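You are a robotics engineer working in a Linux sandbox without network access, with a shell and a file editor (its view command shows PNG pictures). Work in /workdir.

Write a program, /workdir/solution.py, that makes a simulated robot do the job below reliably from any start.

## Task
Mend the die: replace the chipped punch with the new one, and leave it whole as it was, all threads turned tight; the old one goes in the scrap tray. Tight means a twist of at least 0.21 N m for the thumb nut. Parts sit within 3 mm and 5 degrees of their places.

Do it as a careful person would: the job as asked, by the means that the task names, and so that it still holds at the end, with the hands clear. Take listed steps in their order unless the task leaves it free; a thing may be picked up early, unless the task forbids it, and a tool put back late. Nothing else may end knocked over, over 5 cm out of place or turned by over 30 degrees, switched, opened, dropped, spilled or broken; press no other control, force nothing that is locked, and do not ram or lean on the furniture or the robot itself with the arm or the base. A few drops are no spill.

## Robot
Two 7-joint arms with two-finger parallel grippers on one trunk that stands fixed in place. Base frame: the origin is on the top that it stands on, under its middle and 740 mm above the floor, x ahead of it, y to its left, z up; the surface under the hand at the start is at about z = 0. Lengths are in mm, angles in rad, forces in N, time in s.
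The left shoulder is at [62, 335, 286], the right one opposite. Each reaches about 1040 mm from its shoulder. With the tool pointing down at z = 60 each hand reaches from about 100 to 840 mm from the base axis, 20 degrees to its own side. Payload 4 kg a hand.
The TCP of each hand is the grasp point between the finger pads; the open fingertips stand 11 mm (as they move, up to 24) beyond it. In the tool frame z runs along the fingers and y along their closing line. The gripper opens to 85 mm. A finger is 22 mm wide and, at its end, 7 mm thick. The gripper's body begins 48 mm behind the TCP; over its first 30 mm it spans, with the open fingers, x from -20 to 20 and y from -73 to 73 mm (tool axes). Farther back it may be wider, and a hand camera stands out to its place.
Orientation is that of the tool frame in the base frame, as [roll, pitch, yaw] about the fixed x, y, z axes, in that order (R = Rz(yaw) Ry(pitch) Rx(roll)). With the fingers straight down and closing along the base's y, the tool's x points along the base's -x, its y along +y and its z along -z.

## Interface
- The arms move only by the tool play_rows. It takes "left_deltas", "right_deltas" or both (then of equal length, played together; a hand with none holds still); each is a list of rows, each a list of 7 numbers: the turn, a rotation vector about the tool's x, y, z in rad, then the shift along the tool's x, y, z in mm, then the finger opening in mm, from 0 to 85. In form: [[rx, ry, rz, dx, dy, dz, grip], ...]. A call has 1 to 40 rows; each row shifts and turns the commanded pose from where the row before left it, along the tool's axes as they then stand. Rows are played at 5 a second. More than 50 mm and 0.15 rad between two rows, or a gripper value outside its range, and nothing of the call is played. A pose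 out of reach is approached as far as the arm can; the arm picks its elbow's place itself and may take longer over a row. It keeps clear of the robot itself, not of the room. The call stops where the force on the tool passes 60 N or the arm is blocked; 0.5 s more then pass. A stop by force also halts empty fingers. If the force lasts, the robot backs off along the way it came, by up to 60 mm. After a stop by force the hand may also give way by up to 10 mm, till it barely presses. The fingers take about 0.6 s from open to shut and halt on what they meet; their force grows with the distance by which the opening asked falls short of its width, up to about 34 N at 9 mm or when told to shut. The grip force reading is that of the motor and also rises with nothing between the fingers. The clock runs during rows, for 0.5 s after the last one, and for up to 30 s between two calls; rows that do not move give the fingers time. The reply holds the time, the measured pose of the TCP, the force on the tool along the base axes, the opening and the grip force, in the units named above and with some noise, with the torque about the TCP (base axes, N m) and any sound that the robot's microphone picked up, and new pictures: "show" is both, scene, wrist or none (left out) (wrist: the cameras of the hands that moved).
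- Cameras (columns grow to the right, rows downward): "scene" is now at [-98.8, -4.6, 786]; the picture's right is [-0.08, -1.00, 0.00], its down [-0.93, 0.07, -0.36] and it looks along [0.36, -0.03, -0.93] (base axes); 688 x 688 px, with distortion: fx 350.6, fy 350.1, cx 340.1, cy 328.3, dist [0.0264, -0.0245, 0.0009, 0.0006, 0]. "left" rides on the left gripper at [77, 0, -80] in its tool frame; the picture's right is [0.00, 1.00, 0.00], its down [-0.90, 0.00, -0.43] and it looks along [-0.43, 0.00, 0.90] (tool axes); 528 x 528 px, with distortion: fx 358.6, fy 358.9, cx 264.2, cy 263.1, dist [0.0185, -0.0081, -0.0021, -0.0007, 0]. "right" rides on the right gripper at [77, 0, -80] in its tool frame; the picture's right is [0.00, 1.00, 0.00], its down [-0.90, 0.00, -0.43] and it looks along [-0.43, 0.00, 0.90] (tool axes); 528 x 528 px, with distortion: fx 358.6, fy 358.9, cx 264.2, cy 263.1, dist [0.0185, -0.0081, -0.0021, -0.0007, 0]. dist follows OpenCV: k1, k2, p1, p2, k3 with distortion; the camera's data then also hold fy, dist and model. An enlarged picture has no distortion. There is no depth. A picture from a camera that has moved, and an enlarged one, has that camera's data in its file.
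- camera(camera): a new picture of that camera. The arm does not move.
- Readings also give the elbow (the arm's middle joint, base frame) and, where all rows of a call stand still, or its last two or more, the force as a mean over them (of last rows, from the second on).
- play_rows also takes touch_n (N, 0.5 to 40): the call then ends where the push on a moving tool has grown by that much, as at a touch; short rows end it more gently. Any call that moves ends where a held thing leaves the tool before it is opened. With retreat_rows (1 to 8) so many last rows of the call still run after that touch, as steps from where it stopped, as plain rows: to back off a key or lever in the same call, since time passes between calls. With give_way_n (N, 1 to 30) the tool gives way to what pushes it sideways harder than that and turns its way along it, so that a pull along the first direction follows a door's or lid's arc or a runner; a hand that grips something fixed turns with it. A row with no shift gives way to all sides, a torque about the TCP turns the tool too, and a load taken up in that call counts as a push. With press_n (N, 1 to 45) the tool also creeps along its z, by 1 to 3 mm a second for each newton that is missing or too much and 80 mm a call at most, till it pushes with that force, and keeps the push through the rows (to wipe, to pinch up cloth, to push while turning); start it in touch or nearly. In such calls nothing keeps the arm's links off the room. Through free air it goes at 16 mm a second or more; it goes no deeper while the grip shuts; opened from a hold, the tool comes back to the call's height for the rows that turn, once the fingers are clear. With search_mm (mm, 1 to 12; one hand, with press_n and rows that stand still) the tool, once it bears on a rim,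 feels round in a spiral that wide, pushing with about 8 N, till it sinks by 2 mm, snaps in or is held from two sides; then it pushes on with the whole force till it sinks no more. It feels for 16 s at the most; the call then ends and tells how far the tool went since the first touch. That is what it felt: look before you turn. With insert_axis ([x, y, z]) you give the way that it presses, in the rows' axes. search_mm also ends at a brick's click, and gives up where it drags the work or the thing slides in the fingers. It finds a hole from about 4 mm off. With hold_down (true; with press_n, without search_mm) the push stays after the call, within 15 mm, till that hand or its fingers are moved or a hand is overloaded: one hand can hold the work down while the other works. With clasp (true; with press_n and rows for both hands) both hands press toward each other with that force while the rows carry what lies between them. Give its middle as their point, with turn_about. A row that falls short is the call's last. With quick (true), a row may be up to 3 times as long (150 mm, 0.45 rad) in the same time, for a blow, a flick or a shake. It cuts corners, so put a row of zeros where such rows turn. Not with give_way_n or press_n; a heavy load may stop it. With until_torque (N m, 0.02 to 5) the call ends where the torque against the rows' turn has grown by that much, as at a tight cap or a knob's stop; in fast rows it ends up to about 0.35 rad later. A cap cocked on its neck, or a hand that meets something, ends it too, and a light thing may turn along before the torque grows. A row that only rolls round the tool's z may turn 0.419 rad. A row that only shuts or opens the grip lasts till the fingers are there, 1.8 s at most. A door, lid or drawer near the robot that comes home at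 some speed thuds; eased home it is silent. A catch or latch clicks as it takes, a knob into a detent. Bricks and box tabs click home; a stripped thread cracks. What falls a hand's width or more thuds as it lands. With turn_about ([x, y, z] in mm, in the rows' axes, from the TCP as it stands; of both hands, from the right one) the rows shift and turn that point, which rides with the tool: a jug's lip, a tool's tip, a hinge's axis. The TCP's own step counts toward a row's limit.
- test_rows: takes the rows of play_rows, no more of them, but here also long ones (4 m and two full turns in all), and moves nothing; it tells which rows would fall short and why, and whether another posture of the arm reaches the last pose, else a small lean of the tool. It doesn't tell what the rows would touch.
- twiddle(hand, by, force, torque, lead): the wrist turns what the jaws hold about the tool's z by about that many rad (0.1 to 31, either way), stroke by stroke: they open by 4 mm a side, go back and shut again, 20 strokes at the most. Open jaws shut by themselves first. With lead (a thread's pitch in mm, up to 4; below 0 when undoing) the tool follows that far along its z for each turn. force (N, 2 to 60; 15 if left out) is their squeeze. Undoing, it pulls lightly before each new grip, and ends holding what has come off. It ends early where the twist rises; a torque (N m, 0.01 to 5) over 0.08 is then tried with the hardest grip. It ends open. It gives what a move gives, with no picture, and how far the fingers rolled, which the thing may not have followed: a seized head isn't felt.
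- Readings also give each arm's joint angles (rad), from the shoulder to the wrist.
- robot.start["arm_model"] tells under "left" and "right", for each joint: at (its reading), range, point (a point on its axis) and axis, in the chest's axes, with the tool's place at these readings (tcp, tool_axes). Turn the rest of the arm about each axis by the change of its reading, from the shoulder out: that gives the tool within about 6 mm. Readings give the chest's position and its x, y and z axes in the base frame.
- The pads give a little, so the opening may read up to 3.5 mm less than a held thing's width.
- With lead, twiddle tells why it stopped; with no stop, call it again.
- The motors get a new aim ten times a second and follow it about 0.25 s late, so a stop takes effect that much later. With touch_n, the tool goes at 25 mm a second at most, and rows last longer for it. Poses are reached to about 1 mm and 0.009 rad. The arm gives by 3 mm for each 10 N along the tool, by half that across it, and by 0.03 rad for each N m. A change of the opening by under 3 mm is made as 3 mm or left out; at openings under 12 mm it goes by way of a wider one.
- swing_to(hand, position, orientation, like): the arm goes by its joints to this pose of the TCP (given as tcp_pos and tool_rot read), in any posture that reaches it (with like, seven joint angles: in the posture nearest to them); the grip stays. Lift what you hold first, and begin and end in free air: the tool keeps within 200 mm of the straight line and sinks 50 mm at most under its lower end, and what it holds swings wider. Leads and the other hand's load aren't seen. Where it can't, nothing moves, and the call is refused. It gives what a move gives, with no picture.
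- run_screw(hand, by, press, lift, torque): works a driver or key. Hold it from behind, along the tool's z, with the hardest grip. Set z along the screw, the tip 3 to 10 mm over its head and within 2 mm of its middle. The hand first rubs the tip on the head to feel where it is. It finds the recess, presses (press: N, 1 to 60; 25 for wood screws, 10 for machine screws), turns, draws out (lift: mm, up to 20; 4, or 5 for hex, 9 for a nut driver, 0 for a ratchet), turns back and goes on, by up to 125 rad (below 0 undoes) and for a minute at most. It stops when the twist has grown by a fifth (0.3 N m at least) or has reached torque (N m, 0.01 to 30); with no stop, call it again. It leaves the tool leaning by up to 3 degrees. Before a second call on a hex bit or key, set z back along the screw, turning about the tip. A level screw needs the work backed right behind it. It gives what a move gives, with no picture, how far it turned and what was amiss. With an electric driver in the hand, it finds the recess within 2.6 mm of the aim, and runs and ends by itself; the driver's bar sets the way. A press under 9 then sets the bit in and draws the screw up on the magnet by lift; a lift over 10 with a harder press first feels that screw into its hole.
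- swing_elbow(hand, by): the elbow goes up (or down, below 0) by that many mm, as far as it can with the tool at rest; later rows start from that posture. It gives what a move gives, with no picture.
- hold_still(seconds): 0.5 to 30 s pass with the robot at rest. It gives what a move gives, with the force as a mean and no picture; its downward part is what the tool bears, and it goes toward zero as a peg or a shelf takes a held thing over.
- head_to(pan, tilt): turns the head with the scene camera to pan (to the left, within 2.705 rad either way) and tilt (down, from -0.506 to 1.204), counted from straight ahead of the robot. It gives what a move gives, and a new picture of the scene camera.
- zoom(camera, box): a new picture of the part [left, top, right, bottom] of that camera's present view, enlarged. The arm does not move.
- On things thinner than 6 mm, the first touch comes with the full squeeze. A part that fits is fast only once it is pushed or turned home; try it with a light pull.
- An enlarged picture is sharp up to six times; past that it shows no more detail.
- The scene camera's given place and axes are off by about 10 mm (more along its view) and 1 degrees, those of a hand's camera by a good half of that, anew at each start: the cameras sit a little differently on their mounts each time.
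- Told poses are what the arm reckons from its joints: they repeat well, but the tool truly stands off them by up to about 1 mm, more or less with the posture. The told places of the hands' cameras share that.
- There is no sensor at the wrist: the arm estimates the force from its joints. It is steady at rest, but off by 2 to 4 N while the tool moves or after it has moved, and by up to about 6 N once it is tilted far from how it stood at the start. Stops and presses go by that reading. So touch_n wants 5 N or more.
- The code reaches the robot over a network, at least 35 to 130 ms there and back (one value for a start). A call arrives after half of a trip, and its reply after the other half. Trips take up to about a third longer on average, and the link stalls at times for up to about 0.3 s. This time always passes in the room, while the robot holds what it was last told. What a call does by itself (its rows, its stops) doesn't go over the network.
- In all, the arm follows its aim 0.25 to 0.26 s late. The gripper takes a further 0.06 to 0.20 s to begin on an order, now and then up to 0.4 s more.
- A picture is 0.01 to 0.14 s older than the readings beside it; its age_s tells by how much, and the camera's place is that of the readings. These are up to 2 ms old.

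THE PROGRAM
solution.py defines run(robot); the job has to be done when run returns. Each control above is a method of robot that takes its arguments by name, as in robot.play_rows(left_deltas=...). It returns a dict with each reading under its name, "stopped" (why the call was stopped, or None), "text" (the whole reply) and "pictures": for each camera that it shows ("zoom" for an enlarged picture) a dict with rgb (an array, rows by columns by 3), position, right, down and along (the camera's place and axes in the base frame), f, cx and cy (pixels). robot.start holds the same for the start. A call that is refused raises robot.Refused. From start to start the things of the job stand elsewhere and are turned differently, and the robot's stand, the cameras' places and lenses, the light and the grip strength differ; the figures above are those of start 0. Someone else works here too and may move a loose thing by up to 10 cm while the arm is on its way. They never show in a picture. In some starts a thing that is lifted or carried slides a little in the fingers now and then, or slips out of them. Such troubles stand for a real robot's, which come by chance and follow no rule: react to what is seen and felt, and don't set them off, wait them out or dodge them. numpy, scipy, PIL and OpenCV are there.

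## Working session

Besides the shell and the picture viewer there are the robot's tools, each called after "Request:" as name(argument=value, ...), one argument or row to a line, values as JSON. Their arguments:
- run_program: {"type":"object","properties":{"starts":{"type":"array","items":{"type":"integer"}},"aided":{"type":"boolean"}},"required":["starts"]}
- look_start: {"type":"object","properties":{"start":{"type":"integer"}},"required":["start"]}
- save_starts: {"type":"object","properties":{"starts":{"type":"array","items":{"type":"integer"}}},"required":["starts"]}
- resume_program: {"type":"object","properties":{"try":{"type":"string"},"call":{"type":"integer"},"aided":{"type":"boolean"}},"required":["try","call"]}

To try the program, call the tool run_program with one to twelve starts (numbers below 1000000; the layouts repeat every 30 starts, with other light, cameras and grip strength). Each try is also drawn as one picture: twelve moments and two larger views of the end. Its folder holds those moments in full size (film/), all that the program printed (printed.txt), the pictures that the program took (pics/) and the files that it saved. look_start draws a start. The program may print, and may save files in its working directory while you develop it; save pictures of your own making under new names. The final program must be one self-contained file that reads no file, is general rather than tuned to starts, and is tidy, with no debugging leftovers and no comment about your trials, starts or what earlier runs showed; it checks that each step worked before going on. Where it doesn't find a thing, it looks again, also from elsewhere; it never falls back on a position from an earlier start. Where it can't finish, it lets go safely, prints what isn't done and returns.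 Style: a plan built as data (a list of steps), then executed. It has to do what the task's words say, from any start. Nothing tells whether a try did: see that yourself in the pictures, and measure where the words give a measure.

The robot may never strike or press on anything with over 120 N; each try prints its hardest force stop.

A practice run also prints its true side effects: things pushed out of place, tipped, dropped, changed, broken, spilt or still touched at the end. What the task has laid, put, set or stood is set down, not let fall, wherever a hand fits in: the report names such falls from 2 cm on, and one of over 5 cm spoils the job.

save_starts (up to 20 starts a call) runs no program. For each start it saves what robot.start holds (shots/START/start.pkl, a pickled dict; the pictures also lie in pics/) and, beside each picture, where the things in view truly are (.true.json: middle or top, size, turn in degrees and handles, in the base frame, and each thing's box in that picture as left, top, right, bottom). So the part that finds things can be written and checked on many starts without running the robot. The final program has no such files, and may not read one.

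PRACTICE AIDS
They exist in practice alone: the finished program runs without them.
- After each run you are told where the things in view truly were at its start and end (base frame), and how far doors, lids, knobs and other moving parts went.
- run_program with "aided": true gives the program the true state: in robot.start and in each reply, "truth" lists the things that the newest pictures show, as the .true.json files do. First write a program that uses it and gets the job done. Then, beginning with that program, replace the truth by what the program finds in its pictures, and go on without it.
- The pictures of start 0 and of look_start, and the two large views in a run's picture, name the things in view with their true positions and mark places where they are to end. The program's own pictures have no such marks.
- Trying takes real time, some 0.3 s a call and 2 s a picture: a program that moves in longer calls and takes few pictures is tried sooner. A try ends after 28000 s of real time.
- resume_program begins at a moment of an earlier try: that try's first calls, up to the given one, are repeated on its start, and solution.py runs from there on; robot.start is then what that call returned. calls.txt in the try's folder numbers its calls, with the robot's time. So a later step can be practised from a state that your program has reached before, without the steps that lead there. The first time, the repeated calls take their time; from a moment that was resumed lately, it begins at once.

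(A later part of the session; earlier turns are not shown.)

```bash
cd /workdir; cat src/a_base.py src/b_vision.py
```

```text
"""Mend a die: swap its chipped punch for the new one and put it together again.

The things of the job are modelled as stacks of simple solids.  The same models are matched to
the pictures, tell what hides what, and are the obstacles round which the arms' paths are planned.
Lengths are in mm, angles in rad, and poses are 4 x 4 matrices in the base frame.
"""
import contextlib
import itertools
import re
from collections import Counter
from dataclasses import dataclass

import cv2
import numpy as np
from numpy.linalg import inv, norm
from scipy.spatial.transform import Rotation


class Mishap(Exception):
    """Something did not go as planned; the step may be tried again."""


class NoWay(Mishap):
    """An arm cannot get where it should."""


# --------------------------------------------------------------------------------------- poses

EAST, NORTH, UP = np.eye(3)
DOWNWARD = np.column_stack([NORTH, EAST, -UP])      # a tool that points down, at heading 0
HEADINGS = np.arange(24) * np.pi / 12
LEANS = np.radians([0, 15, -15, 30, -30, 45, -45, 60, -60])


def turn(vector):
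    """The rotation matrices of rotation vectors."""
    vector = np.array(vector, float)
    return Rotation.from_rotvec(vector.reshape(-1, 3)).as_matrix().reshape(vector.shape + (3,))


def turn_of(axes):
    """The rotation vectors of rotation matrices."""
    return Rotation.from_matrix(np.array(axes).reshape(-1, 3, 3)).as_rotvec().reshape(axes.shape[:-1])


def pose(position=(0, 0, 0), axes=np.eye(3)):
    position = np.asarray(position, float)
    result = np.zeros(np.broadcast_shapes(position.shape[:-1], axes.shape[:-2]) + (4, 4))
    result[..., :3, :3], result[..., :3, 3], result[..., 3, 3] = axes, position, 1
    return result


def spun(angle, axis=UP):
    return pose(axes=turn(np.multiply.outer(angle, axis)))


def pointing(headings, lean=0.):
    """The axes of a tool that points down but for a lean about its closing line."""
    return turn(np.multiply.outer(headings, UP)) @ DOWNWARD @ turn(np.multiply.outer(lean, NORTH))


def raised(frame, height):
    return pose(np.multiply.outer(height, UP)) @ frame


def placed(frame, points):
    """Points given in a frame, as seen from outside it."""
    return points @ np.swapaxes(frame[..., :3, :3], -1, -2) + frame[..., None, :3, 3]


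def balls_at(frame, balls):
    """Balls (x, y, z, radius) given in a frame, as seen from outside it."""
    centres = placed(frame, balls[:, :3])
    return np.concatenate([centres, np.broadcast_to(balls[:, 3:], centres.shape[:-1] + (1,))], -1)


def nudge(frame, change):
    """The motion that shifts and turns by the six numbers of change, in the axes of frame."""
    return frame @ pose(change[..., :3], turn(change[..., 3:])) @ inv(frame)


def unit(vectors):
    return vectors / np.maximum(norm(vectors, axis=-1, keepdims=True), 1e-9)


def axes_along(vector):
    """Axes whose z runs along the vector."""
    along = unit(vector)
    side = unit(np.cross(along, np.eye(3)[np.abs(along).argmin()]))
    return np.column_stack([side, np.cross(along, side), along])


def bearing(vectors):
    return np.arctan2(vectors[..., 1], vectors[..., 0])


def heading(frame):
    """The bearing of a frame's y axis: a tool's closing line, or the way across a plate."""
    return bearing(frame[..., :3, 1])


def wrapped(angle, period=2 * np.pi):
    return (angle + period / 2) % period - period / 2


def grid(*axes):
    return np.stack(np.meshgrid(*axes, indexing='ij'), -1).reshape(-1, len(axes))


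def ranked(options, costs):
    """The options whose cost is finite, the cheapest first."""
    return options[np.argsort(costs, kind='stable')[:np.isfinite(costs).sum()]]


# -------------------------------------------------------------------------------------- things

@dataclass(frozen=True)
class Solid:
    """An upright box, or a cylinder where it has no width, in the frame of its thing."""
    length: float
    width: float
    bottom: float
    top: float
    colour: str = ''        # of its top face; a solid without one is not looked for
    x: float = 0
    y: float = 0
    bevel: float = 0        # by this much the top face is smaller all round
    holes: tuple = ()       # (x, diameter) of each hole in the top face
    flanks: bool = False    # the outline of a cylinder's side is looked for, even when it stands

    @property
    def thick(self):
        """Whether it is more than an outline."""
        return self.top - self.bottom > 1

    @property
    def middle(self):
        return np.array([self.x, self.y, (self.top + self.bottom) / 2])

    def distance(self, points):
        x, y = np.abs(points[..., 0] - self.x), np.abs(points[..., 1] - self.y)
        z = np.maximum(self.bottom - points[..., 2], points[..., 2] - self.top)
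        if self.width:
            beyond = np.stack([x - self.length / 2, y - self.width / 2, z])
        else:
            beyond = np.stack([np.hypot(x, y) - self.length / 2, z])
        return norm(np.maximum(beyond, 0), axis=0) + np.minimum(beyond.max(0), 0)

    def crosses(self, points, eye):
        """Whether the solid stands between each point and the eye."""
        start = points - self.middle
        way = eye - points + 1e-9
        half = np.array([self.length, self.width or self.length, self.top - self.bottom]) / 2
        ends = np.stack([(-half - start) / way, (half - start) / way])
        enter, leave = np.maximum(ends.min(0).max(-1), 0), np.minimum(ends.max(0).min(-1), 1)
        if self.width:
            return enter < leave
        nearest = -(start * way)[:, :2].sum(-1) / (way * way)[:, :2].sum(-1)
        passing = start + np.clip(nearest, enter, leave)[:, None] * way
        return (enter < leave) & (norm(passing[:, :2], axis=-1) < half[0])

    def patch(self, up):
        """Points on the side that is turned up, well within its edges."""
        if self.width:
            points = grid(np.linspace(-.44, .44, 9) * self.length, np.linspace(-.37, .37, 4) * self.width, [0])
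        elif abs(up[2]) > .7:
            points = .3 * self.length * circle(0)[::3]
        else:
            return self.length / 2 * unit(up * (1, 1, 0)) + np.linspace(self.bottom + 3, self.top - 3, 7)[:, None] * UP
        for x, diameter in self.holes:
            points = points[norm(points - x * EAST, axis=-1) > diameter / 2 + 4]
        return points + (self.x, self.y, self.top if up[2] > 0 else self.bottom)

    def contours(self, eye, lying):
        """Its edges, each as points, their tangents, a point on the inner side and a colour."""
        facing = UP if self.width or self.flanks or eye[2] > self.middle[2] else -UP
        height = self.top - self.bottom
        centre = self.middle + height / 2 * facing
        a, b = self.length / 2 - self.bevel, self.width / 2 - self.bevel
        if self.width:
            for along, across, reach, offset in ((EAST, NORTH, a, b), (NORTH, EAST, b, a)) if eye[2] > self.top else ():
                steps = np.linspace(5 - reach, reach - 5, int(np.clip(reach / 2.5, 4, 32)))[:, None]
                for side in (-offset, offset):
                    yield centre + steps * along + side * across, along, centre, self.colour
        else:
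            radial = circle(a)
            yield centre + a * radial, np.cross(UP, radial), centre - facing, self.colour
        for x, diameter in self.holes:
            radial, middle = circle(diameter / 2), centre + x * EAST
            yield middle + diameter / 2 * radial, np.cross(UP, radial), middle + diameter * radial, self.colour
        if self.flanks or lying and not self.width:
            axis = centre - np.arange(2, height - 1, 1.5)[:, None] * facing
            side = unit(np.cross(UP, eye - centre)) * self.length / 2
            for sign in (-1, 1):
                yield axis + sign * side, UP, axis, 'other'
            radial, foot = circle(self.length / 2), centre - height * facing
            yield foot + self.length / 2 * radial, np.cross(UP, radial), foot + 3 * facing, 'other'


def circle(radius):
    angles = np.linspace(0, 2 * np.pi, int(np.clip(4 * radius, 20, 48)), endpoint=False)
    return np.column_stack([np.cos(angles), np.sin(angles), 0 * angles])


def rod(diameter, bottom, top, colour='', **details):
    return Solid(diameter, 0, bottom, top, colour, **details)


POST_X, PITCH, THREAD = 52, 1.25, 7.5       # the posts' places; their thread's pitch and length
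SHOULDER = 93                               # the height at which the posts narrow to their studs
NUT_HOME = 98                               # the height of a nut's foot when it is screwed down
POST_HOLES = ((-POST_X, 14.5), (POST_X, 14.5))
DIE = (Solid(160, 96, 0, 20, 'dark', bevel=.4), Solid(126, 40, 20, 60),
       Solid(136, 44, 60, 70, 'steel', holes=((0, 11.2),)),
       *(rod(14, 70, 84, 'steel', x=x, bevel=.9) for x in (-22, 22)),
       *(rod(13, 70, SHOULDER, x=x) for x in (-POST_X, POST_X)),
       *(rod(8, SHOULDER, 115, 'steel', x=x, bevel=.9) for x in (-POST_X, POST_X)))
DIE_MIDDLE = np.array([[0, 0, 70]])
BACKING_PLATE = (Solid(136, 44, 0, 18, 'blue', holes=POST_HOLES),)
SHANK_PLATE = (Solid(136, 44, 0, 10, 'black', holes=POST_HOLES), rod(18, 10, 36.7, 'steel', bevel=.4))
NUT = (rod(30, 4, 15, 'gold', bevel=.9, holes=((0, 8.7),)), rod(18, 0, 4, 'gold', flanks=True))
NEW_PUNCH, OLD_PUNCH = ((rod(14, 30, 44, colour, bevel=bevel, flanks=True), rod(9, 11, 30, colour, flanks=True),
                         rod(5, 0, 11, colour, flanks=True)) for colour, bevel in (('gold', .9), ('red', 0)))
TRAY_FLOOR = 4
TRAY = (Solid(130, 100, 25.9, 26, 'red'), Solid(130, 100, 2.4, 2.5, 'red'), Solid(130, 100, 0, TRAY_FLOOR),
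        *(Solid(130, 5, 0, 26, y=y) for y in (-47.5, 47.5)), *(Solid(5, 100, 0, 26, x=x) for x in (-62.5, 62.5)))
RACK = (Solid(77, 37, 0, 33, 'white', holes=((-20, 10.5), (20, 10.5))), Solid(110, 17, 0, 3))
LEAFLET = (Solid(420, 297, -4, 0, 'other'), Solid(420, 230, -50, 0, y=-33))
MAST = (rod(94, 0, 46), rod(50, 46, 88), Solid(177, 46, 86, 118, x=-6.5), rod(72, 86, 118, x=-68))
POLE, POLE_FOOT = (rod(38, 0, 720),), pose((5, 0, 102), turn(-.248 * NORTH))
COLUMN = (rod(96, 0, 230), rod(112, 230, 345))

UPRIGHT = np.eye(4)
LEAFLET_STANDING = pose((0, 0, 132.5), turn(1.037 * EAST))
PUNCH_LYING = pose((-22, 0, 2.5), turn(1.44 * NORTH))
NUT_ON_RIM = pose((-7.5, 0, 14.7), turn(np.pi / 2 * NORTH))
NUT_OVER = pose((0, 0, 15), turn(np.pi * NORTH))


class Thing:
    """Solids with a pose.  A thing may ride on a carrier: the die, the tray or an arm."""

    def __init__(self, name, solids, where=None, postures=(UPRIGHT,), doubt=0):
        self.name, self.solids, self.body = name, solids, solids[0]
        self.postures = postures        # the ways in which it can rest on a level top
        self.doubt = doubt              # how far it may be from where it is thought to be
        self.carrier, self.found = None, where is not None
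        self.local = where if self.found else postures[0]
        self.extent = max(norm([abs(s.x) + s.length / 2, abs(s.y) + (s.width or s.length) / 2,
                                max(s.top, -s.bottom)]) for s in solids)

    @property
    def known(self):
        return self.found and (self.carrier is None or self.carrier.known)

    @property
    def pose(self):
        return self.local if self.carrier is None else self.carrier.pose @ self.local

    @pose.setter
    def pose(self, where):
        self.local = where if self.carrier is None else inv(self.carrier.pose) @ where

    @property
    def centre(self):
        """The middle of its first solid."""
        return placed(self.pose, self.body.middle[None])[0]

    @property
    def upright(self):
        return self.pose[2, 2] > .7

    @property
    def lying(self):
        return abs(self.pose[2, 2]) < .7

    @property
    def posture(self):
        return min(self.postures, key=lambda posture: abs(posture[2, 2] - self.pose[2, 2]))

    @property
    def ground(self):
        """The height of what it rests on."""
        return self.pose[2, 3] - self.posture[2, 3]

    @property
    def breadth(self):
        return self.body.width or self.body.length

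    @property
    def round(self):
        """Whether it is the same however it is turned about the vertical."""
        return not (self.lying or self.body.width)

    def hand_over(self, carrier):
        where, self.carrier = self.pose, carrier
        self.pose = where

    def lose(self):
        self.hand_over(None)
        self.found = False

    def distance(self, points, within=100):
        local = placed(inv(self.pose), points)
        near = (local ** 2).sum(-1) < (self.extent + within) ** 2
        result, local = np.full(near.shape, float(within)), local[near]
        result[near] = np.min([solid.distance(local) for solid in self.solids if solid.thick], axis=0)
        return result

    def hides(self, points, eye):
        back = inv(self.pose)
        points, eye = placed(back, points), placed(back, eye[None])[0]
        return np.any([solid.crosses(points, eye) for solid in self.solids if solid.thick], axis=0)


class Part(Thing):
    """A thing that the hands move.

    Its seat is where it comes to rest when it is put on the die, in the die's frame, and its entry
    is how far above that it is still clear of the die.  Its handle is the solid that the fingers cover.
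    """

    def __init__(self, name, solids, seat, entry, postures=(UPRIGHT,), handle=None):
        super().__init__(name, solids, postures=postures)
        self.seat, self.entry, self.handle = pose(seat), entry, handle or self.body
        self.girth = self.handle.width or self.handle.length
        self.opening = self.girth + 13

    @property
    def handle_height(self):
        return self.girth if self.lying else self.handle.top - self.handle.bottom

    def grasps(self, lean, headings=HEADINGS):
        """The poses of a tool that grips it with this lean, with the fingertips just above the handle's foot."""
        if self.body.width:
            headings = heading(self.pose) + np.array([0, np.pi])
        elif self.lying:
            headings = bearing(self.pose[:3, 2]) + np.array([-np.pi / 2, np.pi / 2])
        depth, sine = .39 * (14 if self.lying else self.handle_height), np.sin(lean)
        depth = min(depth, (depth - (11 - 10 * abs(sine)) * abs(sine)) / np.cos(lean))
        middle = placed(self.pose, self.handle.middle[None])[0]
        return pose(middle, pointing(headings, lean)) @ pose((10 * sine, 0, depth - fingertip(self.girth)))

    def grasp_like(self, tool, lean=0.):
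        """Its grasp with this lean whose heading is nearest to that of the tool."""
        grasps = self.grasps(lean, heading(tool)[None])
        return grasps[np.argmin(np.abs(wrapped(heading(grasps) - heading(tool))))]

    def pinches(self, opening):
        """Poses in which fingers this far open would catch it somehow, just over the ground; and by how much."""
        balls = balls_at(self.pose, self.balls())
        middle = balls[:, :3].mean(0)
        cores = balls[:, :3] if self.body.width or self.body.flanks else middle[None]
< truncated lines 354-439 >
...p(self.middle + self.focus * np.array([x, y]) / max(depth, 1), half, self.size - half)
        corner = (middle - half).astype(int)
        return [*corner.tolist(), *(corner + int(2 * half)).tolist()]

    def adopt(self, view, doubt):
        """Take over the error that was found in the place of this view."""
        self.correction, self.doubt, self.calibrated = inv(view.told) @ view.pose, doubt, True
        view.doubt = doubt


class View:
    """An undistorted picture, the place of its camera, and which of its pixels the robot leaves clear."""

    def __init__(self, picture, camera, balls):
        self.told, self.doubt = camera.told(picture), camera.doubt
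        self.pose = self.told @ camera.correction
        self.focus, self.middle = picture['f'], np.array([picture['cx'], picture['cy']])
        self.rgb = cv2.GaussianBlur(picture['rgb'].astype(np.float32), (0, 0), .8)
        self.bits = colour_bits(self.rgb)
        self.clear = self.clear_of(balls)

    def clear_of(self, balls):
        height, width = self.bits.shape
        pixels = grid(np.arange(1.5, height, 4), np.arange(1.5, width, 4))[:, ::-1]
        rays = unit(np.column_stack([(pixels - self.middle) / self.focus, np.ones(len(pixels))]))
        centres = placed(inv(self.pose), balls[:, :3])
        tangents = (centres ** 2).sum(-1) - balls[:, 3] ** 2
        ahead = (tangents > 400) & (centres[:, 2] > 0)
        missed = (rays @ centres[ahead].T < np.sqrt(tangents[ahead])).all(-1)
        clear = cv2.resize(missed.reshape(len(np.arange(1.5, height, 4)), -1).astype(np.uint8), (width, height)) > 0
        clear[:2] = clear[-2:] = clear[:, :2] = clear[:, -2:] = False
        return clear

    @property
    def eye(self):
        return self.pose[:3, 3]

    def project(self, points):
        local = placed(inv(self.pose), points)
        return local[..., :2] * (self.focus / np.maximum(local[..., 2:], 1)) + self.middle

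    def pixel_size(self, point):
        return max((point - self.eye) @ self.pose[:3, 2], 20) / self.focus

    def lookup(self, points):
        """The pixels that show these points, as an index, and whether those are in clear view."""
        pixels = np.clip(self.project(points) + .5, 0, np.array(self.bits.shape[::-1]) - 1).astype(int)
        index = pixels[..., 1], pixels[..., 0]
        return index, self.clear[index]

    def shows(self, points, colour):
        index, clear = self.lookup(points)
        return clear & (self.bits[index] >> COLOURS.index(colour) & 1 > 0)

    def sees(self, points, things=()):
        """Whether each point is in the picture with neither the robot nor a thing before it."""
        seen = self.lookup(points)[1]
        for thing in things:
            if seen.any():
                seen[seen] = ~thing.hides(points[seen], self.eye)
        return seen


@dataclass
class Marks:
    """Points on the edges of things, with normals that point outward, square to the line of sight."""
    points: np.ndarray
    normals: np.ndarray
    colours: np.ndarray

    @classmethod
    def of(cls, things, eye):
        found = [(np.zeros((0, 3)), np.zeros((0, 3)), np.zeros(0, int))]
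        for thing in things:
            local_eye = placed(inv(thing.pose), eye[None])[0]
            for solid in (solid for solid in thing.solids if solid.colour or solid.flanks):
                for points, tangents, inner, colour in solid.contours(local_eye, thing.lying):
                    normals = unit(np.cross(tangents, points - local_eye))
                    normals *= np.sign((normals * (points - inner)).sum(-1, keepdims=True))
                    if colour:
                        found.append((placed(thing.pose, points), normals @ thing.pose[:3, :3].T,
                                      np.full(len(points), COLOURS.index(colour))))
        return cls(*map(np.concatenate, zip(*found)))

    def __getitem__(self, chosen):
        return Marks(self.points[chosen], self.normals[chosen], self.colours[chosen])

    def __len__(self):
        return len(self.points)

    def seen_in(self, view, things):
        return self[view.sees(self.points + .5 * self.normals + 1.5 * unit(view.eye - self.points), things)]

    def contrast(self, view, motions, reach):
        """For each motion of the marks, how well they lie on edges with their colour inside."""
        scores = []
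        for some in np.array_split(motions, 1 + len(motions) * len(self) // 100000):
            inner, seen = view.lookup(placed(some, self.points - reach * self.normals))
            outer, seen_too = view.lookup(placed(some, self.points + reach * self.normals))
            colour = (view.bits[inner] >> self.colours & 1) * (1 - (view.bits[outer] >> self.colours & 1))
            step = np.minimum(np.abs(view.rgb[inner] - view.rgb[outer]).sum(-1) / 60, 1)
            scores.append(((colour + step) * (seen & seen_too)).mean(-1))
        return np.concatenate(scores)

    def offsets(self, view, reach):
        """How far along its normal the picture has an edge near each mark, and how clear that is."""
        pixel = view.pixel_size(self.points.mean(0))
        reach, spacing = max(reach, 2 * pixel), max(reach / 16, pixel / 2)
        steps = np.arange(-round(reach / spacing) - 2, round(reach / spacing) + 3) * spacing
        pixels = view.project(self.points[:, None] + steps[:, None] * self.normals[:, None])
        profile = cv2.remap(view.rgb, pixels.astype(np.float32), None, cv2.INTER_LINEAR, None, cv2.BORDER_REPLICATE)
        slope, steps = norm(profile[:, 2:] - profile[:, :-2], axis=-1) * pixel / spacing, steps[1:-1]
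        before, middle, after = slope[:, :-2], slope[:, 1:-1], slope[:, 2:]
        merit = np.sqrt(middle) * (middle >= before) * (middle > after) * np.exp(-(steps[1:-1] / reach) ** 2)
        best = np.arange(len(self)), merit.argmax(-1)
        shift = (after - before)[best] / np.maximum(2 * (2 * middle - before - after)[best], 1e-6)
        clearness = np.clip((middle[best] - 3) / 12, 0, 1) * (merit[best] > 0)
        return steps[1:-1][best[1]] + np.clip(shift, -.5, .5) * spacing, clearness


def leverage(marks, frame):
    """How far each mark moves along its normal for each of the six ways in which frame may move."""
    normals = marks.normals @ frame[:3, :3]
    return np.hstack([normals, np.cross(placed(inv(frame), marks.points), normals)])


def search(view, things, others, frame, spans):
    """Move things[0], with the rest riding on it, to its best match within spans in the axes of frame."""
    marks = Marks.of(things, view.eye).seen_in(view, things + others)
    if len(marks) < 12:
        return
    marks = marks[::1 + len(marks) // 160]
    arm = norm(marks.points - frame[:3, 3], axis=-1).mean()
    step = max(1.2, view.pixel_size(frame[:3, 3]), max(spans[:3]) / 9)
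    counts = np.ceil(np.multiply(spans, [1, 1, 1, arm, arm, arm]) / step).astype(int)
    changes = grid(*(np.linspace(-span, span, 2 * count + 1) for span, count in zip(spans, counts)))
    motions = nudge(frame, changes)
    remoteness = norm(changes / np.maximum(spans, 1e-9), axis=-1)
    things[0].pose = motions[np.argmax(marks.contrast(view, motions, step) - .03 * remoteness)] @ things[0].pose


def settle(views, things, others, frame, leeway, reaches, camera_leeway=np.zeros(6)):
    """Fit the pose of things[0], and with camera_leeway that of the views, to the edges in the views."""
    leeway = np.maximum(np.r_[leeway, camera_leeway], 1e-6)
    total = np.zeros(12)
    for reach in reaches:
        rows, misses, weights, scales = [], [], [], []
        for view in views:
            marks = Marks.of(things, view.eye).seen_in(view, things + others)
            if len(marks):
                miss, clearness = marks.offsets(view, reach)
                rows.append(np.hstack([leverage(marks, frame), -leverage(marks, view.pose)]))
                misses.append(miss)
                weights.append(clearness)
                scales.append(np.full(len(marks), max(reach / 3, view.pixel_size(frame[:3, 3]) / 2)))
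        if not rows:
            break
        rows, misses, weights, scales = map(np.concatenate, (rows, misses, weights, scales))
        change = np.zeros(12)
        for _ in range(6):
            trust = weights / (scales ** 2 + (misses - rows @ change) ** 2) / 8
            change = np.linalg.solve((rows.T * trust) @ rows + np.diag(leeway ** -2.),
                                     (rows.T * trust) @ misses - total / leeway ** 2)
        total += change
        motion, step = nudge(frame, change[:6]), nudge(np.eye(4), change[6:])
        things[0].pose, frame = motion @ things[0].pose, motion @ frame
        for view in views:
            view.pose = view.pose @ step


def colouring(view, things, others, colour=None):
    """The share of the things' upper faces in view that shows their own colour, or this one."""
    shown = [[]]
    for thing, solid in ((thing, solid) for thing in things for solid in thing.solids if solid.colour):
        points = placed(thing.pose, solid.patch(thing.pose[2, :3]))
        seen = view.sees(points + unit(view.eye - points), things + others)
        own = 'other' if solid.colour == 'steel' else solid.colour      # steel mirrors whatever is over it
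        shown.append(view.shows(points[seen], colour or own))
    return np.concatenate(shown).sum() / max(sum(map(len, shown)), 3)


def agreement(view, things, others, colour=None):
    """How well the view bears out the things where they are thought to be, from 0 to 1.

    Edges are judged for each direction in the picture by itself, and the worst one counts.
    """
    marks = Marks.of(things, view.eye).seen_in(view, things + others)
    if len(marks) < 16:
        return 0
    slack = max(.6 + things[0].extent / 120, view.doubt / 6, view.pixel_size(marks.points.mean(0)))
    miss, clearness = marks.offsets(view, 1.5 * slack)
    weights = (marks.normals @ view.pose[:3, :3] @ circle(0)[:10].T) ** 4
    shares = ((np.abs(miss) < slack) & (clearness > .2)) @ weights / np.maximum(weights.sum(0), 2)
    return shares.min() * colouring(view, things, others, colour)


def fit(view, things, others, spans, leeway, axes=np.eye(3), colour=None):
    """Fit things[0] to the view, from where it is and after a search; tell how well the best fit agrees."""
    thing, before, fits = things[0], things[0].local, []
    for odds, reaches, searching in ((1, COARSE, False), (.95, FINE, False), (.85, COARSE, True)):
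        thing.local = before
        if searching:
            search(view, things, others, pose(thing.centre, axes), spans)
        settle([view], [thing], things[1:] + others, pose(thing.centre, axes), leeway, reaches)
        score = agreement(view, things, others, colour)
        fits.append((odds * score, score, thing.local))
    _, score, thing.local = max(fits, key=lambda each: each[0])
    return score


def collar_odds(view, nut, others):
    """How far the view bears out the side on which a nut's collar is taken to be: 1 where it cannot tell."""
    if nut.lying:
        marks = Marks.of([Thing('collar', nut.solids[1:], nut.pose)], view.eye).seen_in(view, [nut] + others)
        if len(marks) < 8:
            return 1
        miss, clearness = marks.offsets(view, 1)
        return 2.5 * np.mean((np.abs(miss) < .7) * clearness)
    radii = np.linspace(6.2, 12.2, 25)
    face = placed(nut.pose, radii[:, None, None] * circle(9) + nut.body.top * UP)
    seen = view.sees(face.reshape(-1, 3) + UP, others).reshape(len(radii), -1).all(0)
    if not nut.upright or seen.mean() < .6 or unit(view.eye - nut.centre)[2] > .97:
        return 1
    shades = cv2.remap(view.rgb, view.project(face[:, seen]).astype(np.float32), None, cv2.INTER_LINEAR)
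    shades = np.log(shades.sum(-1) + 20)
    steps = np.ptp(shades - np.polyval(np.polyfit(radii, shades, 1), radii[:, None]), axis=0)
    return 10 if np.percentile(steps, 70) < .14 else .1        # the face without the collar is smooth


def fit_either_way(view, nut, others, spans, leeway, colour):
    """Fit a loose nut as it is and turned over, and keep the likelier."""
    fits = []
    for odds, change in ((1 if nut.lying else 3, UPRIGHT), (1, NUT_OVER)):
        nut.local = nut.local @ change
        score = fit(view, [nut], others, spans, leeway, colour=colour)
        fits.append((odds * score * collar_odds(view, nut, others), score, nut.local))
    _, score, nut.local = max(fits, key=lambda each: each[0])
    return score


def exposure(view, thing, others):
    """The share of a thing's main outline that the view has a free sight of."""
    outline = Marks.of([thing if thing.lying else Thing(thing.name, thing.solids[:1], thing.pose)], view.eye)
    outline = outline[outline.colours == COLOURS.index(thing.body.colour)]
    return len(outline.seen_in(view, others)) / max(len(outline), 1)


def sightings(view, things, others, posture, top, count=6, least=.25):
    """The likeliest poses of things[0] in this posture, anywhere on the bench's top."""
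    thing, above = things[0], 2000 * UP
    thing.pose = posture
    marks = Marks.of(things, above)
    marks = marks[~np.any([each.hides(marks.points + .5 * marks.normals + 1.5 * UP, above) for each in things], 0)]
    marks = marks[::1 + len(marks) // 100]
    middle = thing.centre + thing.upright * (thing.body.top - thing.body.bottom) / 2 * UP
    step = np.clip(thing.breadth / 12, 2, 14)
    cells = grid(*(np.arange(low, high, step) for low, high in ROOM), middle[2:])
    cells = cells[~view.shows(cells, 'mat')]
    if thing.breadth < 40:
        cells = cells[view.sees(cells, others)]
    ring = cells[:, None] + .33 * thing.breadth * circle(0)[::2]
    cells = cells[view.shows(ring, thing.body.colour).mean(-1) > .35]
    reach = norm(marks.points[:, :2] - middle[:2], axis=-1).max()
    period = 1e-9 if thing.round else np.pi if thing.upright else 2 * np.pi
    turns = spun(np.arange(0, period, 1.5 * step / reach)) @ pose(-middle)
    foot = marks.points[marks.points[:, 2] < marks.points[:, 2].min() + 15]
    cells = cells[top.distance(cells) < thing.extent / 3]
    motions, scores = np.zeros((0, 4, 4)), np.zeros(0)
    for some in np.array_split(cells, 1 + len(cells) * len(turns) // 20000):
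        more = (pose(some)[:, None] @ turns).reshape(-1, 4, 4)
        more = more[(top.distance(placed(more, foot[::1 + len(foot) // 6])) < -15).mean(-1) > .6]
        motions, scores = np.concatenate([motions, more]), np.append(scores, marks[::5].contrast(view, more, step))
        best = np.argsort(-scores)[:4000]
        motions, scores = motions[best], scores[best]
    scores, places, found = marks.contrast(view, motions, step), placed(motions, middle[None])[:, 0], []
    while len(found) < count and scores.max(initial=0) > least:
        found.append(motions[scores.argmax()] @ posture)
        scores[norm(places - places[scores.argmax()], axis=-1) < min(thing.breadth / 2, 60)] = 0
    return found
```

```bash
cd /workdir; sed -n '348,386p' src/a_base.py; sed -n '1,62p' src/b_vision.py; cat src/c_bench.py
```

```text
    def pinches(self, opening):
        """Poses in which fingers this far open would catch it somehow, just over the ground; and by how much."""
        balls = balls_at(self.pose, self.balls())
        middle = balls[:, :3].mean(0)
        cores = balls[:, :3] if self.body.width or self.body.flanks else middle[None]
        headings, leans = grid(np.arange(36) * np.pi / 18 + heading(self.pose), LEANS).T
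        level = raised(pose(middle * (1, 1, 0), pointing(headings)), self.ground + 1 + 11 * np.abs(np.sin(leans)))
        reach = np.abs(placed(inv(level), cores)[..., 0]).max(-1)
        offsets = np.array([0 * reach, *(side * (reach + 11 - bite) for side in (-1, 1) for bite in (3, 5.5, 8, 14))])
        tips = (level @ pose(offsets[..., None] * EAST) @ spun(leans, NORTH)).reshape(-1, 4, 4)
        x, y, _, radius = np.abs(balls_at(inv(tips), balls)).T
        clear = ((x > 13 + radius) | (y + radius + 2.5 < opening / 2)).all(0)
        x, _, z = placed(inv(tips), cores).T
        bites = np.minimum(11 - np.abs(x), 1 - z).max(0)
        chosen = clear & (bites > 2)
        return tips[chosen] @ pose(-fingertip(opening - 7) * UP), bites[chosen]

    def held_by(self, tool):
        """Its pose in a tool that grips it.  A round one is taken to be turned as the tool is."""
        twist = self.round * (heading(tool) - heading(self.pose)) * np.sign(self.pose[2, 2])
        return inv(tool) @ self.pose @ spun(twist)

    def turnings(self, where):
        """The poses that are as good as this one."""
        return where @ spun(HEADINGS) if abs(where[2, 2]) > .7 and not self.body.width else where[None]

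    def balls(self):
        """Balls in its own frame that roughly fill it."""
        if self.body.width:
            return np.array([(x, y, 9, 11) for x in np.linspace(-60, 60, 7) for y in (-13, 13)])
        if self.body.flanks:
            return np.array([(0, 0, z, 6) for z in (6, 17, 28, 38)])
        return np.column_stack([8 * circle(0)[::4] + 7.5 * UP, np.full(5, 7.5)])


def fingertip(gap):
    """How far the fingertips stand beyond the TCP at this opening."""
    return np.interp(gap, [0, 14, 30, 44, 60, 85], [24.3, 24.4, 23.8, 22.2, 19.3, 11])


# -------------------------------------------------------------------------------------- vision

ROOM = (-400, 800), (-800, 800)         # the ranges of x and y in which things are looked for
COLOURS = ('mat', 'other', 'gold', 'red', 'blue', 'dark', 'black', 'steel', 'white')
COARSE, FINE = (3, 2, 1.2, .8, .8), (1.2, .8, .8)       # how far edges are looked for, round by round


def colour_bits(rgb):
    """For each pixel, one bit for each of COLOURS that it may pass for."""
    hue, sat, val = cv2.split(cv2.cvtColor(rgb / 255, cv2.COLOR_RGB2HSV))
    green = (hue > 125) & (hue < 185) & (sat > .35) & (val > .08)
    bluish = (hue > 185) & (hue < 290)
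    tests = dict(mat=green, other=~green,
                 gold=(hue > 25) & (hue < 65) & (sat > np.minimum(.34, 1.2 - val)) & (val > .15),
                 red=((hue > 335) | (hue < 18)) & (sat > .45) & (val > .12),
                 blue=(hue > 190) & (hue < 235) & (sat > np.minimum(.68, 1.35 - val)) & (val > .12),
                 dark=(sat < .35) & (val < .62) | bluish & (sat > .2) | ~green & (val < .15),
                 steel=sat < .35, white=(sat < .34) & (val > .45))
    tests['black'] = tests['dark'] & ~tests['blue']
    return sum(tests[name].astype(np.uint16) << bit for bit, name in enumerate(COLOURS))


def camera_pose(picture):
    axes = np.column_stack([picture['right'], picture['down'], picture['along']])
    return pose(picture['position'], turn(turn_of(axes)))


class Camera:
    """One of the robot's cameras, with what is known of the error in its told place."""

    def __init__(self, name, picture, doubt, arm=None):
        self.name, self.doubt, self.arm = name, doubt, arm
        self.focus, self.middle = picture['f'], np.array([picture['cx'], picture['cy']])
        self.size = len(picture['rgb'])
        self.mount = inv(arm.pose) @ camera_pose(picture) if arm else camera_pose(picture)
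        self.correction, self.calibrated = np.eye(4), False

    @property
    def pose(self):
        return (self.arm.pose @ self.mount if self.arm else self.mount) @ self.correction

    def told(self, picture):
        """The told pose for a picture.  On a hand, the place is reckoned from the tool's, so that the two agree."""
        told = camera_pose(picture)
        return pose((self.arm.pose @ self.mount)[:3, 3], told[:3, :3]) if self.arm else told

    def box(self, point, radius):
        """The part of the picture that shows a ball round this point."""
        x, y, depth = placed(inv(self.pose), point[None])[0]
        half = np.clip(radius * self.focus / max(depth, 1), self.size / 12, self.size / 2)
        middle = np.clip(self.middle + self.focus * np.array([x, y]) / max(depth, 1), half, self.size - half)
        corner = (middle - half).astype(int)
        return [*corner.tolist(), *(corner + int(2 * half)).tolist()]

    def adopt(self, view, doubt):
        """Take over the error that was found in the place of this view."""
        self.correction, self.doubt, self.calibrated = inv(view.told) @ view.pose, doubt, True
        view.doubt = doubt




# --------------------------------------------------------------------------------------- bench

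CELL = 5
FLOOR_PLAN = grid(*(np.arange(low, high, CELL) for low, high in ROOM), [0.]).reshape(
    (ROOM[0][1] - ROOM[0][0]) // CELL, -1, 3)
MATCH = .55         # the least agreement at which a thing counts as seen


class Bench:
    """What is known of the bench and of the things on it."""

    def __init__(self, columns):
        self.die, self.tray, self.rack = Thing('die', DIE), Thing('scrap tray', TRAY), Thing('rack', RACK)
        self.leaflet = Thing('leaflet', LEAFLET, postures=(LEAFLET_STANDING,))
        self.nuts = [Part(name, NUT, (x, 0, NUT_HOME + THREAD), 14, (UPRIGHT, NUT_ON_RIM, NUT_OVER), rod(30, 0, 15))
                     for name, x in (('first nut', -POST_X), ('second nut', POST_X))]
        self.plates = [Part('shank plate', SHANK_PLATE, (0, 0, 88), 33, handle=SHANK_PLATE[1]),
                       Part('backing plate', BACKING_PLATE, (0, 0, 70), 51)]
        self.old_punch, self.new_punch = (Part(name, solids, (0, 0, 40), 36, (UPRIGHT, PUNCH_LYING))
                                          for name, solids in (('chipped punch', OLD_PUNCH), ('new punch', NEW_PUNCH)))
        for part in self.nuts + self.plates + [self.old_punch]:
            part.carrier, part.local, part.found = self.die, raised(part.seat, -THREAD * (part in self.nuts)), True
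        self.things = [self.die, self.leaflet, self.tray, self.rack,
                       *self.nuts, *self.plates, self.old_punch, self.new_punch]
        self.mast = Thing('mast', MAST, np.eye(4), doubt=3)
        self.fixtures = [self.mast, Thing('pole', POLE, POLE_FOOT, doubt=5),
                         *(Thing('column', COLUMN, pose(foot), doubt=3) for foot in columns)]
        self.columns, self.top, self.walls = np.array(columns), None, []
        self.free = np.zeros(FLOOR_PLAN.shape[:2], bool)

    def __getitem__(self, name):
        return next(thing for thing in self.things if thing.name == name)

    def besides(self, *things):
        """Every known thing but these."""
        return [thing for thing in self.things + self.fixtures if thing.known and thing not in things]

    def group(self, thing):
        """A thing and the parts by which it is also recognised."""
        return [thing] + [part for part in self.nuts + self.plates if part.carrier is thing]

    def trace(self, view):
        """Find the outline of the mat on which the robot stands, and any wall along its long sides."""
        colours, green = view.rgb[view.lookup(FLOOR_PLAN)[0]] + 1, view.shows(FLOOR_PLAN, 'mat')
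        near = green & (np.abs(norm(FLOOR_PLAN, axis=-1) - 100) < 25) & (FLOOR_PLAN[..., 0] > 0)
        if not near.any():
            raise Mishap('the mat is not to be seen')
        usual = np.median(colours[near], axis=0)
        alike = green & (norm(unit(colours) - unit(usual), axis=-1) < .16) & (colours[..., 1] > .5 * usual[1])
        _, labels = cv2.connectedComponents(cv2.morphologyEx(alike.astype(np.uint8), cv2.MORPH_OPEN, np.ones((3, 3))))
        mat = np.isin(labels, labels[near]) & (labels > 0)
        middle, sides, angle = cv2.minAreaRect(FLOOR_PLAN[mat][:, :2].astype(np.float32))
        frame = pose((*middle, 0)) @ spun(np.radians(angle + 90 * (sides[0] < sides[1])))
        self.top, self.walls = Thing('mat', (Solid(max(sides), min(sides), -400, 400),), frame), []
        for angle in (-np.pi / 2, np.pi / 2):
            edge = frame @ spun(angle) @ pose((min(sides) / 2 + 25, 0, 0))
            points = placed(edge, grid([0], np.linspace(-.5, .5, 30) * max(sides), [20, 60, 120, 180, 240]))
            points = points[view.sees(points, self.fixtures)]
            faced = (edge[:3, 3] - view.eye) @ edge[:3, 0] > 60
            if faced and view.shows(points, 'steel').sum() > max(10, .4 * len(points)):
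                self.walls.append(Thing('wall', (Solid(600, 3000, -500, 2000, x=300),), edge, doubt=15))
        self.free[:] = False

    def note_free(self, view):
        """Enter in the floor plan where the view shows bare mat and where it shows something else."""
        cells = FLOOR_PLAN.reshape(-1, 3)
        seen = (view.sees(cells, self.besides()) & (self.top.distance(cells) < 0)).reshape(self.free.shape)
        well_seen = cv2.erode(seen.astype(np.uint8), np.ones((5, 5))) > 0
        self.free = self.free & ~well_seen | seen & view.shows(FLOOR_PLAN, 'mat')

    def seated(self, thing):
        """Whether it is a part that is thought to be in its place on the die."""
        if not (isinstance(thing, Part) and thing.upright and self.die.known):
            return False
        return (np.abs((thing.pose - self.die.pose @ thing.seat)[:3, 3]) < (4, 4, 12)).all()

    def match(self, thing, view, span, colour=None):
        """Fit a thing to the view near where it is thought to be, and tell how well it agrees."""
        group, twist = self.group(thing), 0 if thing.round else min(.3, span / thing.extent)
        spans, leeway = [span, span, 0, 0, 0, twist], [3, 3, 0, 0, 0, twist]
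        if self.seated(thing):
            thing.pose, spans, leeway = self.die.pose @ thing.seat, np.zeros(6), [1.5, 1.5, .9, 0, 0, .02]
            if thing in self.nuts:
                spans, leeway = [0, 0, 11, 0, 0, 0], [1, 1, 3, 0, 0, 0]
        elif thing in self.nuts and thing.carrier is None:
            return fit_either_way(view, thing, self.besides(thing), spans, leeway, colour)
        return fit(view, group, self.besides(*group), spans, leeway, colour=colour)

    def confirm(self, thing, view, colour=None):
        """Whether the view shows the thing about where it is thought to be; if so, update its pose."""
        before, tests = thing.local, [(colour, MATCH)]
        if not colour and max(view.doubt, thing.doubt) < 2:
            tests.append(('other', .8))         # in a glare or a shadow, its edges alone have to do
        for shade, least in tests:
            if self.match(thing, view, 6 + max(view.doubt, thing.doubt), shade) > least:
                thing.doubt = view.doubt
                return True
            thing.local = before
        return False

    def solitude(self, thing, view):
        """The share of bare mat in what the view shows of the bench close round a thing."""
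        cells = FLOOR_PLAN[np.abs(thing.distance(FLOOR_PLAN) - 18) < 8]
        cells = cells[view.sees(cells, self.besides(thing) + [thing])]
        return view.shows(cells, 'mat').mean() if len(cells) > 10 else 1

    @staticmethod
    def clashes(thing, others):
        """Whether the thing would have to cut into another to be there."""
        points = placed(thing.pose, thing.balls()[:, :3]) if isinstance(thing, Part) else thing.centre[None]
        return any(other.distance(points).min() < -2 for other in others)

    def candidates(self, thing, view):
        """The poses in which the view may show the thing, each as (score, pose)."""
        before, found = thing.pose, []
        group = self.group(thing)
        others = self.besides(*group)
        guesses = [guess for posture in thing.postures for guess in sightings(view, group, others, posture, self.top)]
        if isinstance(thing, Part) and self.die.known:
            guesses.append(self.die.pose @ thing.seat)
        for guess in guesses:
            thing.pose = guess
            score = self.match(thing, view, 6 + thing.breadth / 20)
            score *= min(1, .4 + exposure(view, thing, others)) * min(1, .3 + self.solitude(thing, view))
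            flipped = thing.upright and abs(wrapped(heading(thing.pose) - heading(before))) > np.pi / 2
            if score > MATCH and (self.seated(thing) or not self.clashes(thing, others)):
                found.append((score, thing.pose @ spun(np.pi * flipped)))
        thing.pose = before
        return found

    def enter(self, thing, where, doubt):
        """Note that the thing has been seen there, and what it rests on."""
        thing.carrier, thing.local, thing.doubt, thing.found = None, where, doubt, True
        in_tray = (np.abs(placed(inv(self.tray.pose), thing.centre[None])[0, :2]) < (60, 45)).all()
        if self.seated(thing):
            thing.hand_over(self.die)
        elif isinstance(thing, Part) and self.tray.known and in_tray:
            thing.pose = raised(where, TRAY_FLOOR - thing.ground)
            thing.hand_over(self.tray)

    def spot(self, thing, view):
        """Whether the view shows the thing anywhere; if so, update its pose."""
        found = self.candidates(thing, view)
        if found:
            self.enter(thing, max(found, key=lambda each: each[0])[1], view.doubt)
        return bool(found)

    def spot_leaflet(self, view):
        """Find the leaflet by its outline as a whole, since its print is full of finer edges."""
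        leaflet, before, others = self.leaflet, self.leaflet.pose, self.besides(self.leaflet)
        for where in sightings(view, [leaflet], others, LEAFLET_STANDING, self.top, least=1.1):
            leaflet.pose = where
            settle([view], [leaflet], others, pose(leaflet.centre), [8, 8, 0, 0, 0, .04], (14, 10, 7))
            if colouring(view, [leaflet], others, 'mat') < .1:
                return self.enter(leaflet, leaflet.pose, view.doubt)
        leaflet.pose = before

    def trim_leaflet(self, view):
        """Set the leaflet right where a near view shows enough of its outline against the mat."""
        leaflet, before, others = self.leaflet, self.leaflet.pose, self.besides(self.leaflet)
        search(view, [leaflet], others, pose(leaflet.centre), [25, 25, 0, 0, 0, .1])
        settle([view], [leaflet], others, pose(leaflet.centre), [2, 2, 0, 0, 0, .01], COARSE)
        marks = Marks.of([leaflet], view.eye).seen_in(view, others)
        if len(marks) >= 20 and marks.contrast(view, UPRIGHT[None], 2)[0] > 1.5:
            leaflet.doubt = 2
        else:
            leaflet.pose = before

    def review(self, thing, view):
        """A punch that lies may pass for one that stands, though not the other way round."""
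        if thing.body.flanks and thing.upright and thing.carrier is None:
            for score, where in sorted(self.candidates(thing, view), key=lambda each: each[0]):
                if score > .75 and abs(where[2, 2]) < .7:
                    self.enter(thing, where, view.doubt)

    def sight_die(self, view):
        """Where the middle of the die seems to be, going by its size for its distance."""
        die, group = self.die, self.group(self.die)
        if self.match(die, view, 30) < MATCH / 2 and not self.spot(die, view):
            die.lose()
            raise Mishap('the die is not where it was')
        standing, view.doubt = die.pose, 1
        sight = axes_along(placed(standing, DIE_MIDDLE)[0] - view.eye)
        fit(view, group, self.besides(*group), [4, 4, 21, 0, 0, 0], [3, 3, 5, .01, .01, .03], sight)
        seeming, die.pose = placed(die.pose, DIE_MIDDLE)[0], standing
        return seeming

    def reconcile(self, views):
        """Fit the die and the one error in the places of these views together; tell whether they then agree."""
        die, group = self.die, self.group(self.die)
        sighted, others = [self.sight_die(view) for view in views], self.besides(*group)
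        rows = np.vstack([np.column_stack([EAST, NORTH, -view.pose[:3, :3]]) for view in views])
        shifts = np.linalg.lstsq(rows, np.ravel(sighted - placed(die.pose, DIE_MIDDLE)), rcond=.1)[0]
        die.pose = pose((*shifts[:2], 0)) @ die.pose
        for view in views:
            view.pose = view.pose @ pose(shifts[2:])
        settle(views, group, others, pose(die.centre), [5, 5, 0, 0, 0, .05], (4, 3, 3, 2, 2, *FINE),
               camera_leeway=[5, 5, 5, .012, .012, .012])
        return min(agreement(view, group, others) for view in views) > 1.15 * MATCH

    def refresh(self, view):
        """Update whatever stands on the bench by itself and lies well within the view."""
        if self.leaflet.known:
            self.trim_leaflet(view)
        for thing in self.things:
            if thing.known and thing.carrier is None and thing is not self.leaflet:
                group = self.group(thing)
                others = self.besides(*group)
                if exposure(view, thing, others) > .6 and not self.confirm(thing, view):
                    if colouring(view, group, others, 'mat') > .2:
                        self.spot(thing, view)
        self.note_free(view)

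    def room(self, part, poses):
        """For each pose, the width of the bare strip of mat that would be left round the part."""
        spans = CELL * cv2.distanceTransform(cv2.medianBlur(self.free.astype(np.uint8), 3), cv2.DIST_L2, 5)
        ends = np.linspace(-1, 1, 5) * (part.body.length / 2 - 14) if part.body.width else np.zeros(1)
        points = placed(poses, np.outer(ends, EAST) + 10 * UP)
        cells = np.clip(np.rint((points - FLOOR_PLAN[0, 0])[..., :2] / CELL).astype(int), 0, np.array(spans.shape) - 1)
        others = [thing.distance(points) - thing.doubt for thing in self.besides(part)
                  if isinstance(thing.carrier, (Thing, type(None)))]
        return np.min([spans[cells[..., 0], cells[..., 1]], *others], axis=0).min(-1) - part.breadth / 2

    def spots(self, part, spacing=4, wanted=30, near=None):
        """Upright poses on bare mat for the part: first those with the room wanted, near this thing or the die."""
        cells = FLOOR_PLAN[::spacing, ::spacing][self.free[::spacing, ::spacing]]
        poses = (pose(cells)[:, None] @ spun(HEADINGS[::2] + heading(self.top.pose))).reshape(-1, 4, 4)
        room, places = self.room(part, poses), poses[:, :3, 3]
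        cost = norm(places - (near or self.die).centre, axis=-1) + 8 * np.maximum(wanted - room, 0)
        cost += 2 * np.maximum(250 - norm(places[:, None] - self.columns, axis=-1).min(-1), 0)
        if self.new_punch.carrier is None and part is not self.new_punch:
            cost += 4 * np.maximum(90 + part.body.length / 2 - norm(places - self.new_punch.centre, axis=-1), 0)
        return ranked(poses, np.where(room > 12, cost, np.inf))[:3600]
```

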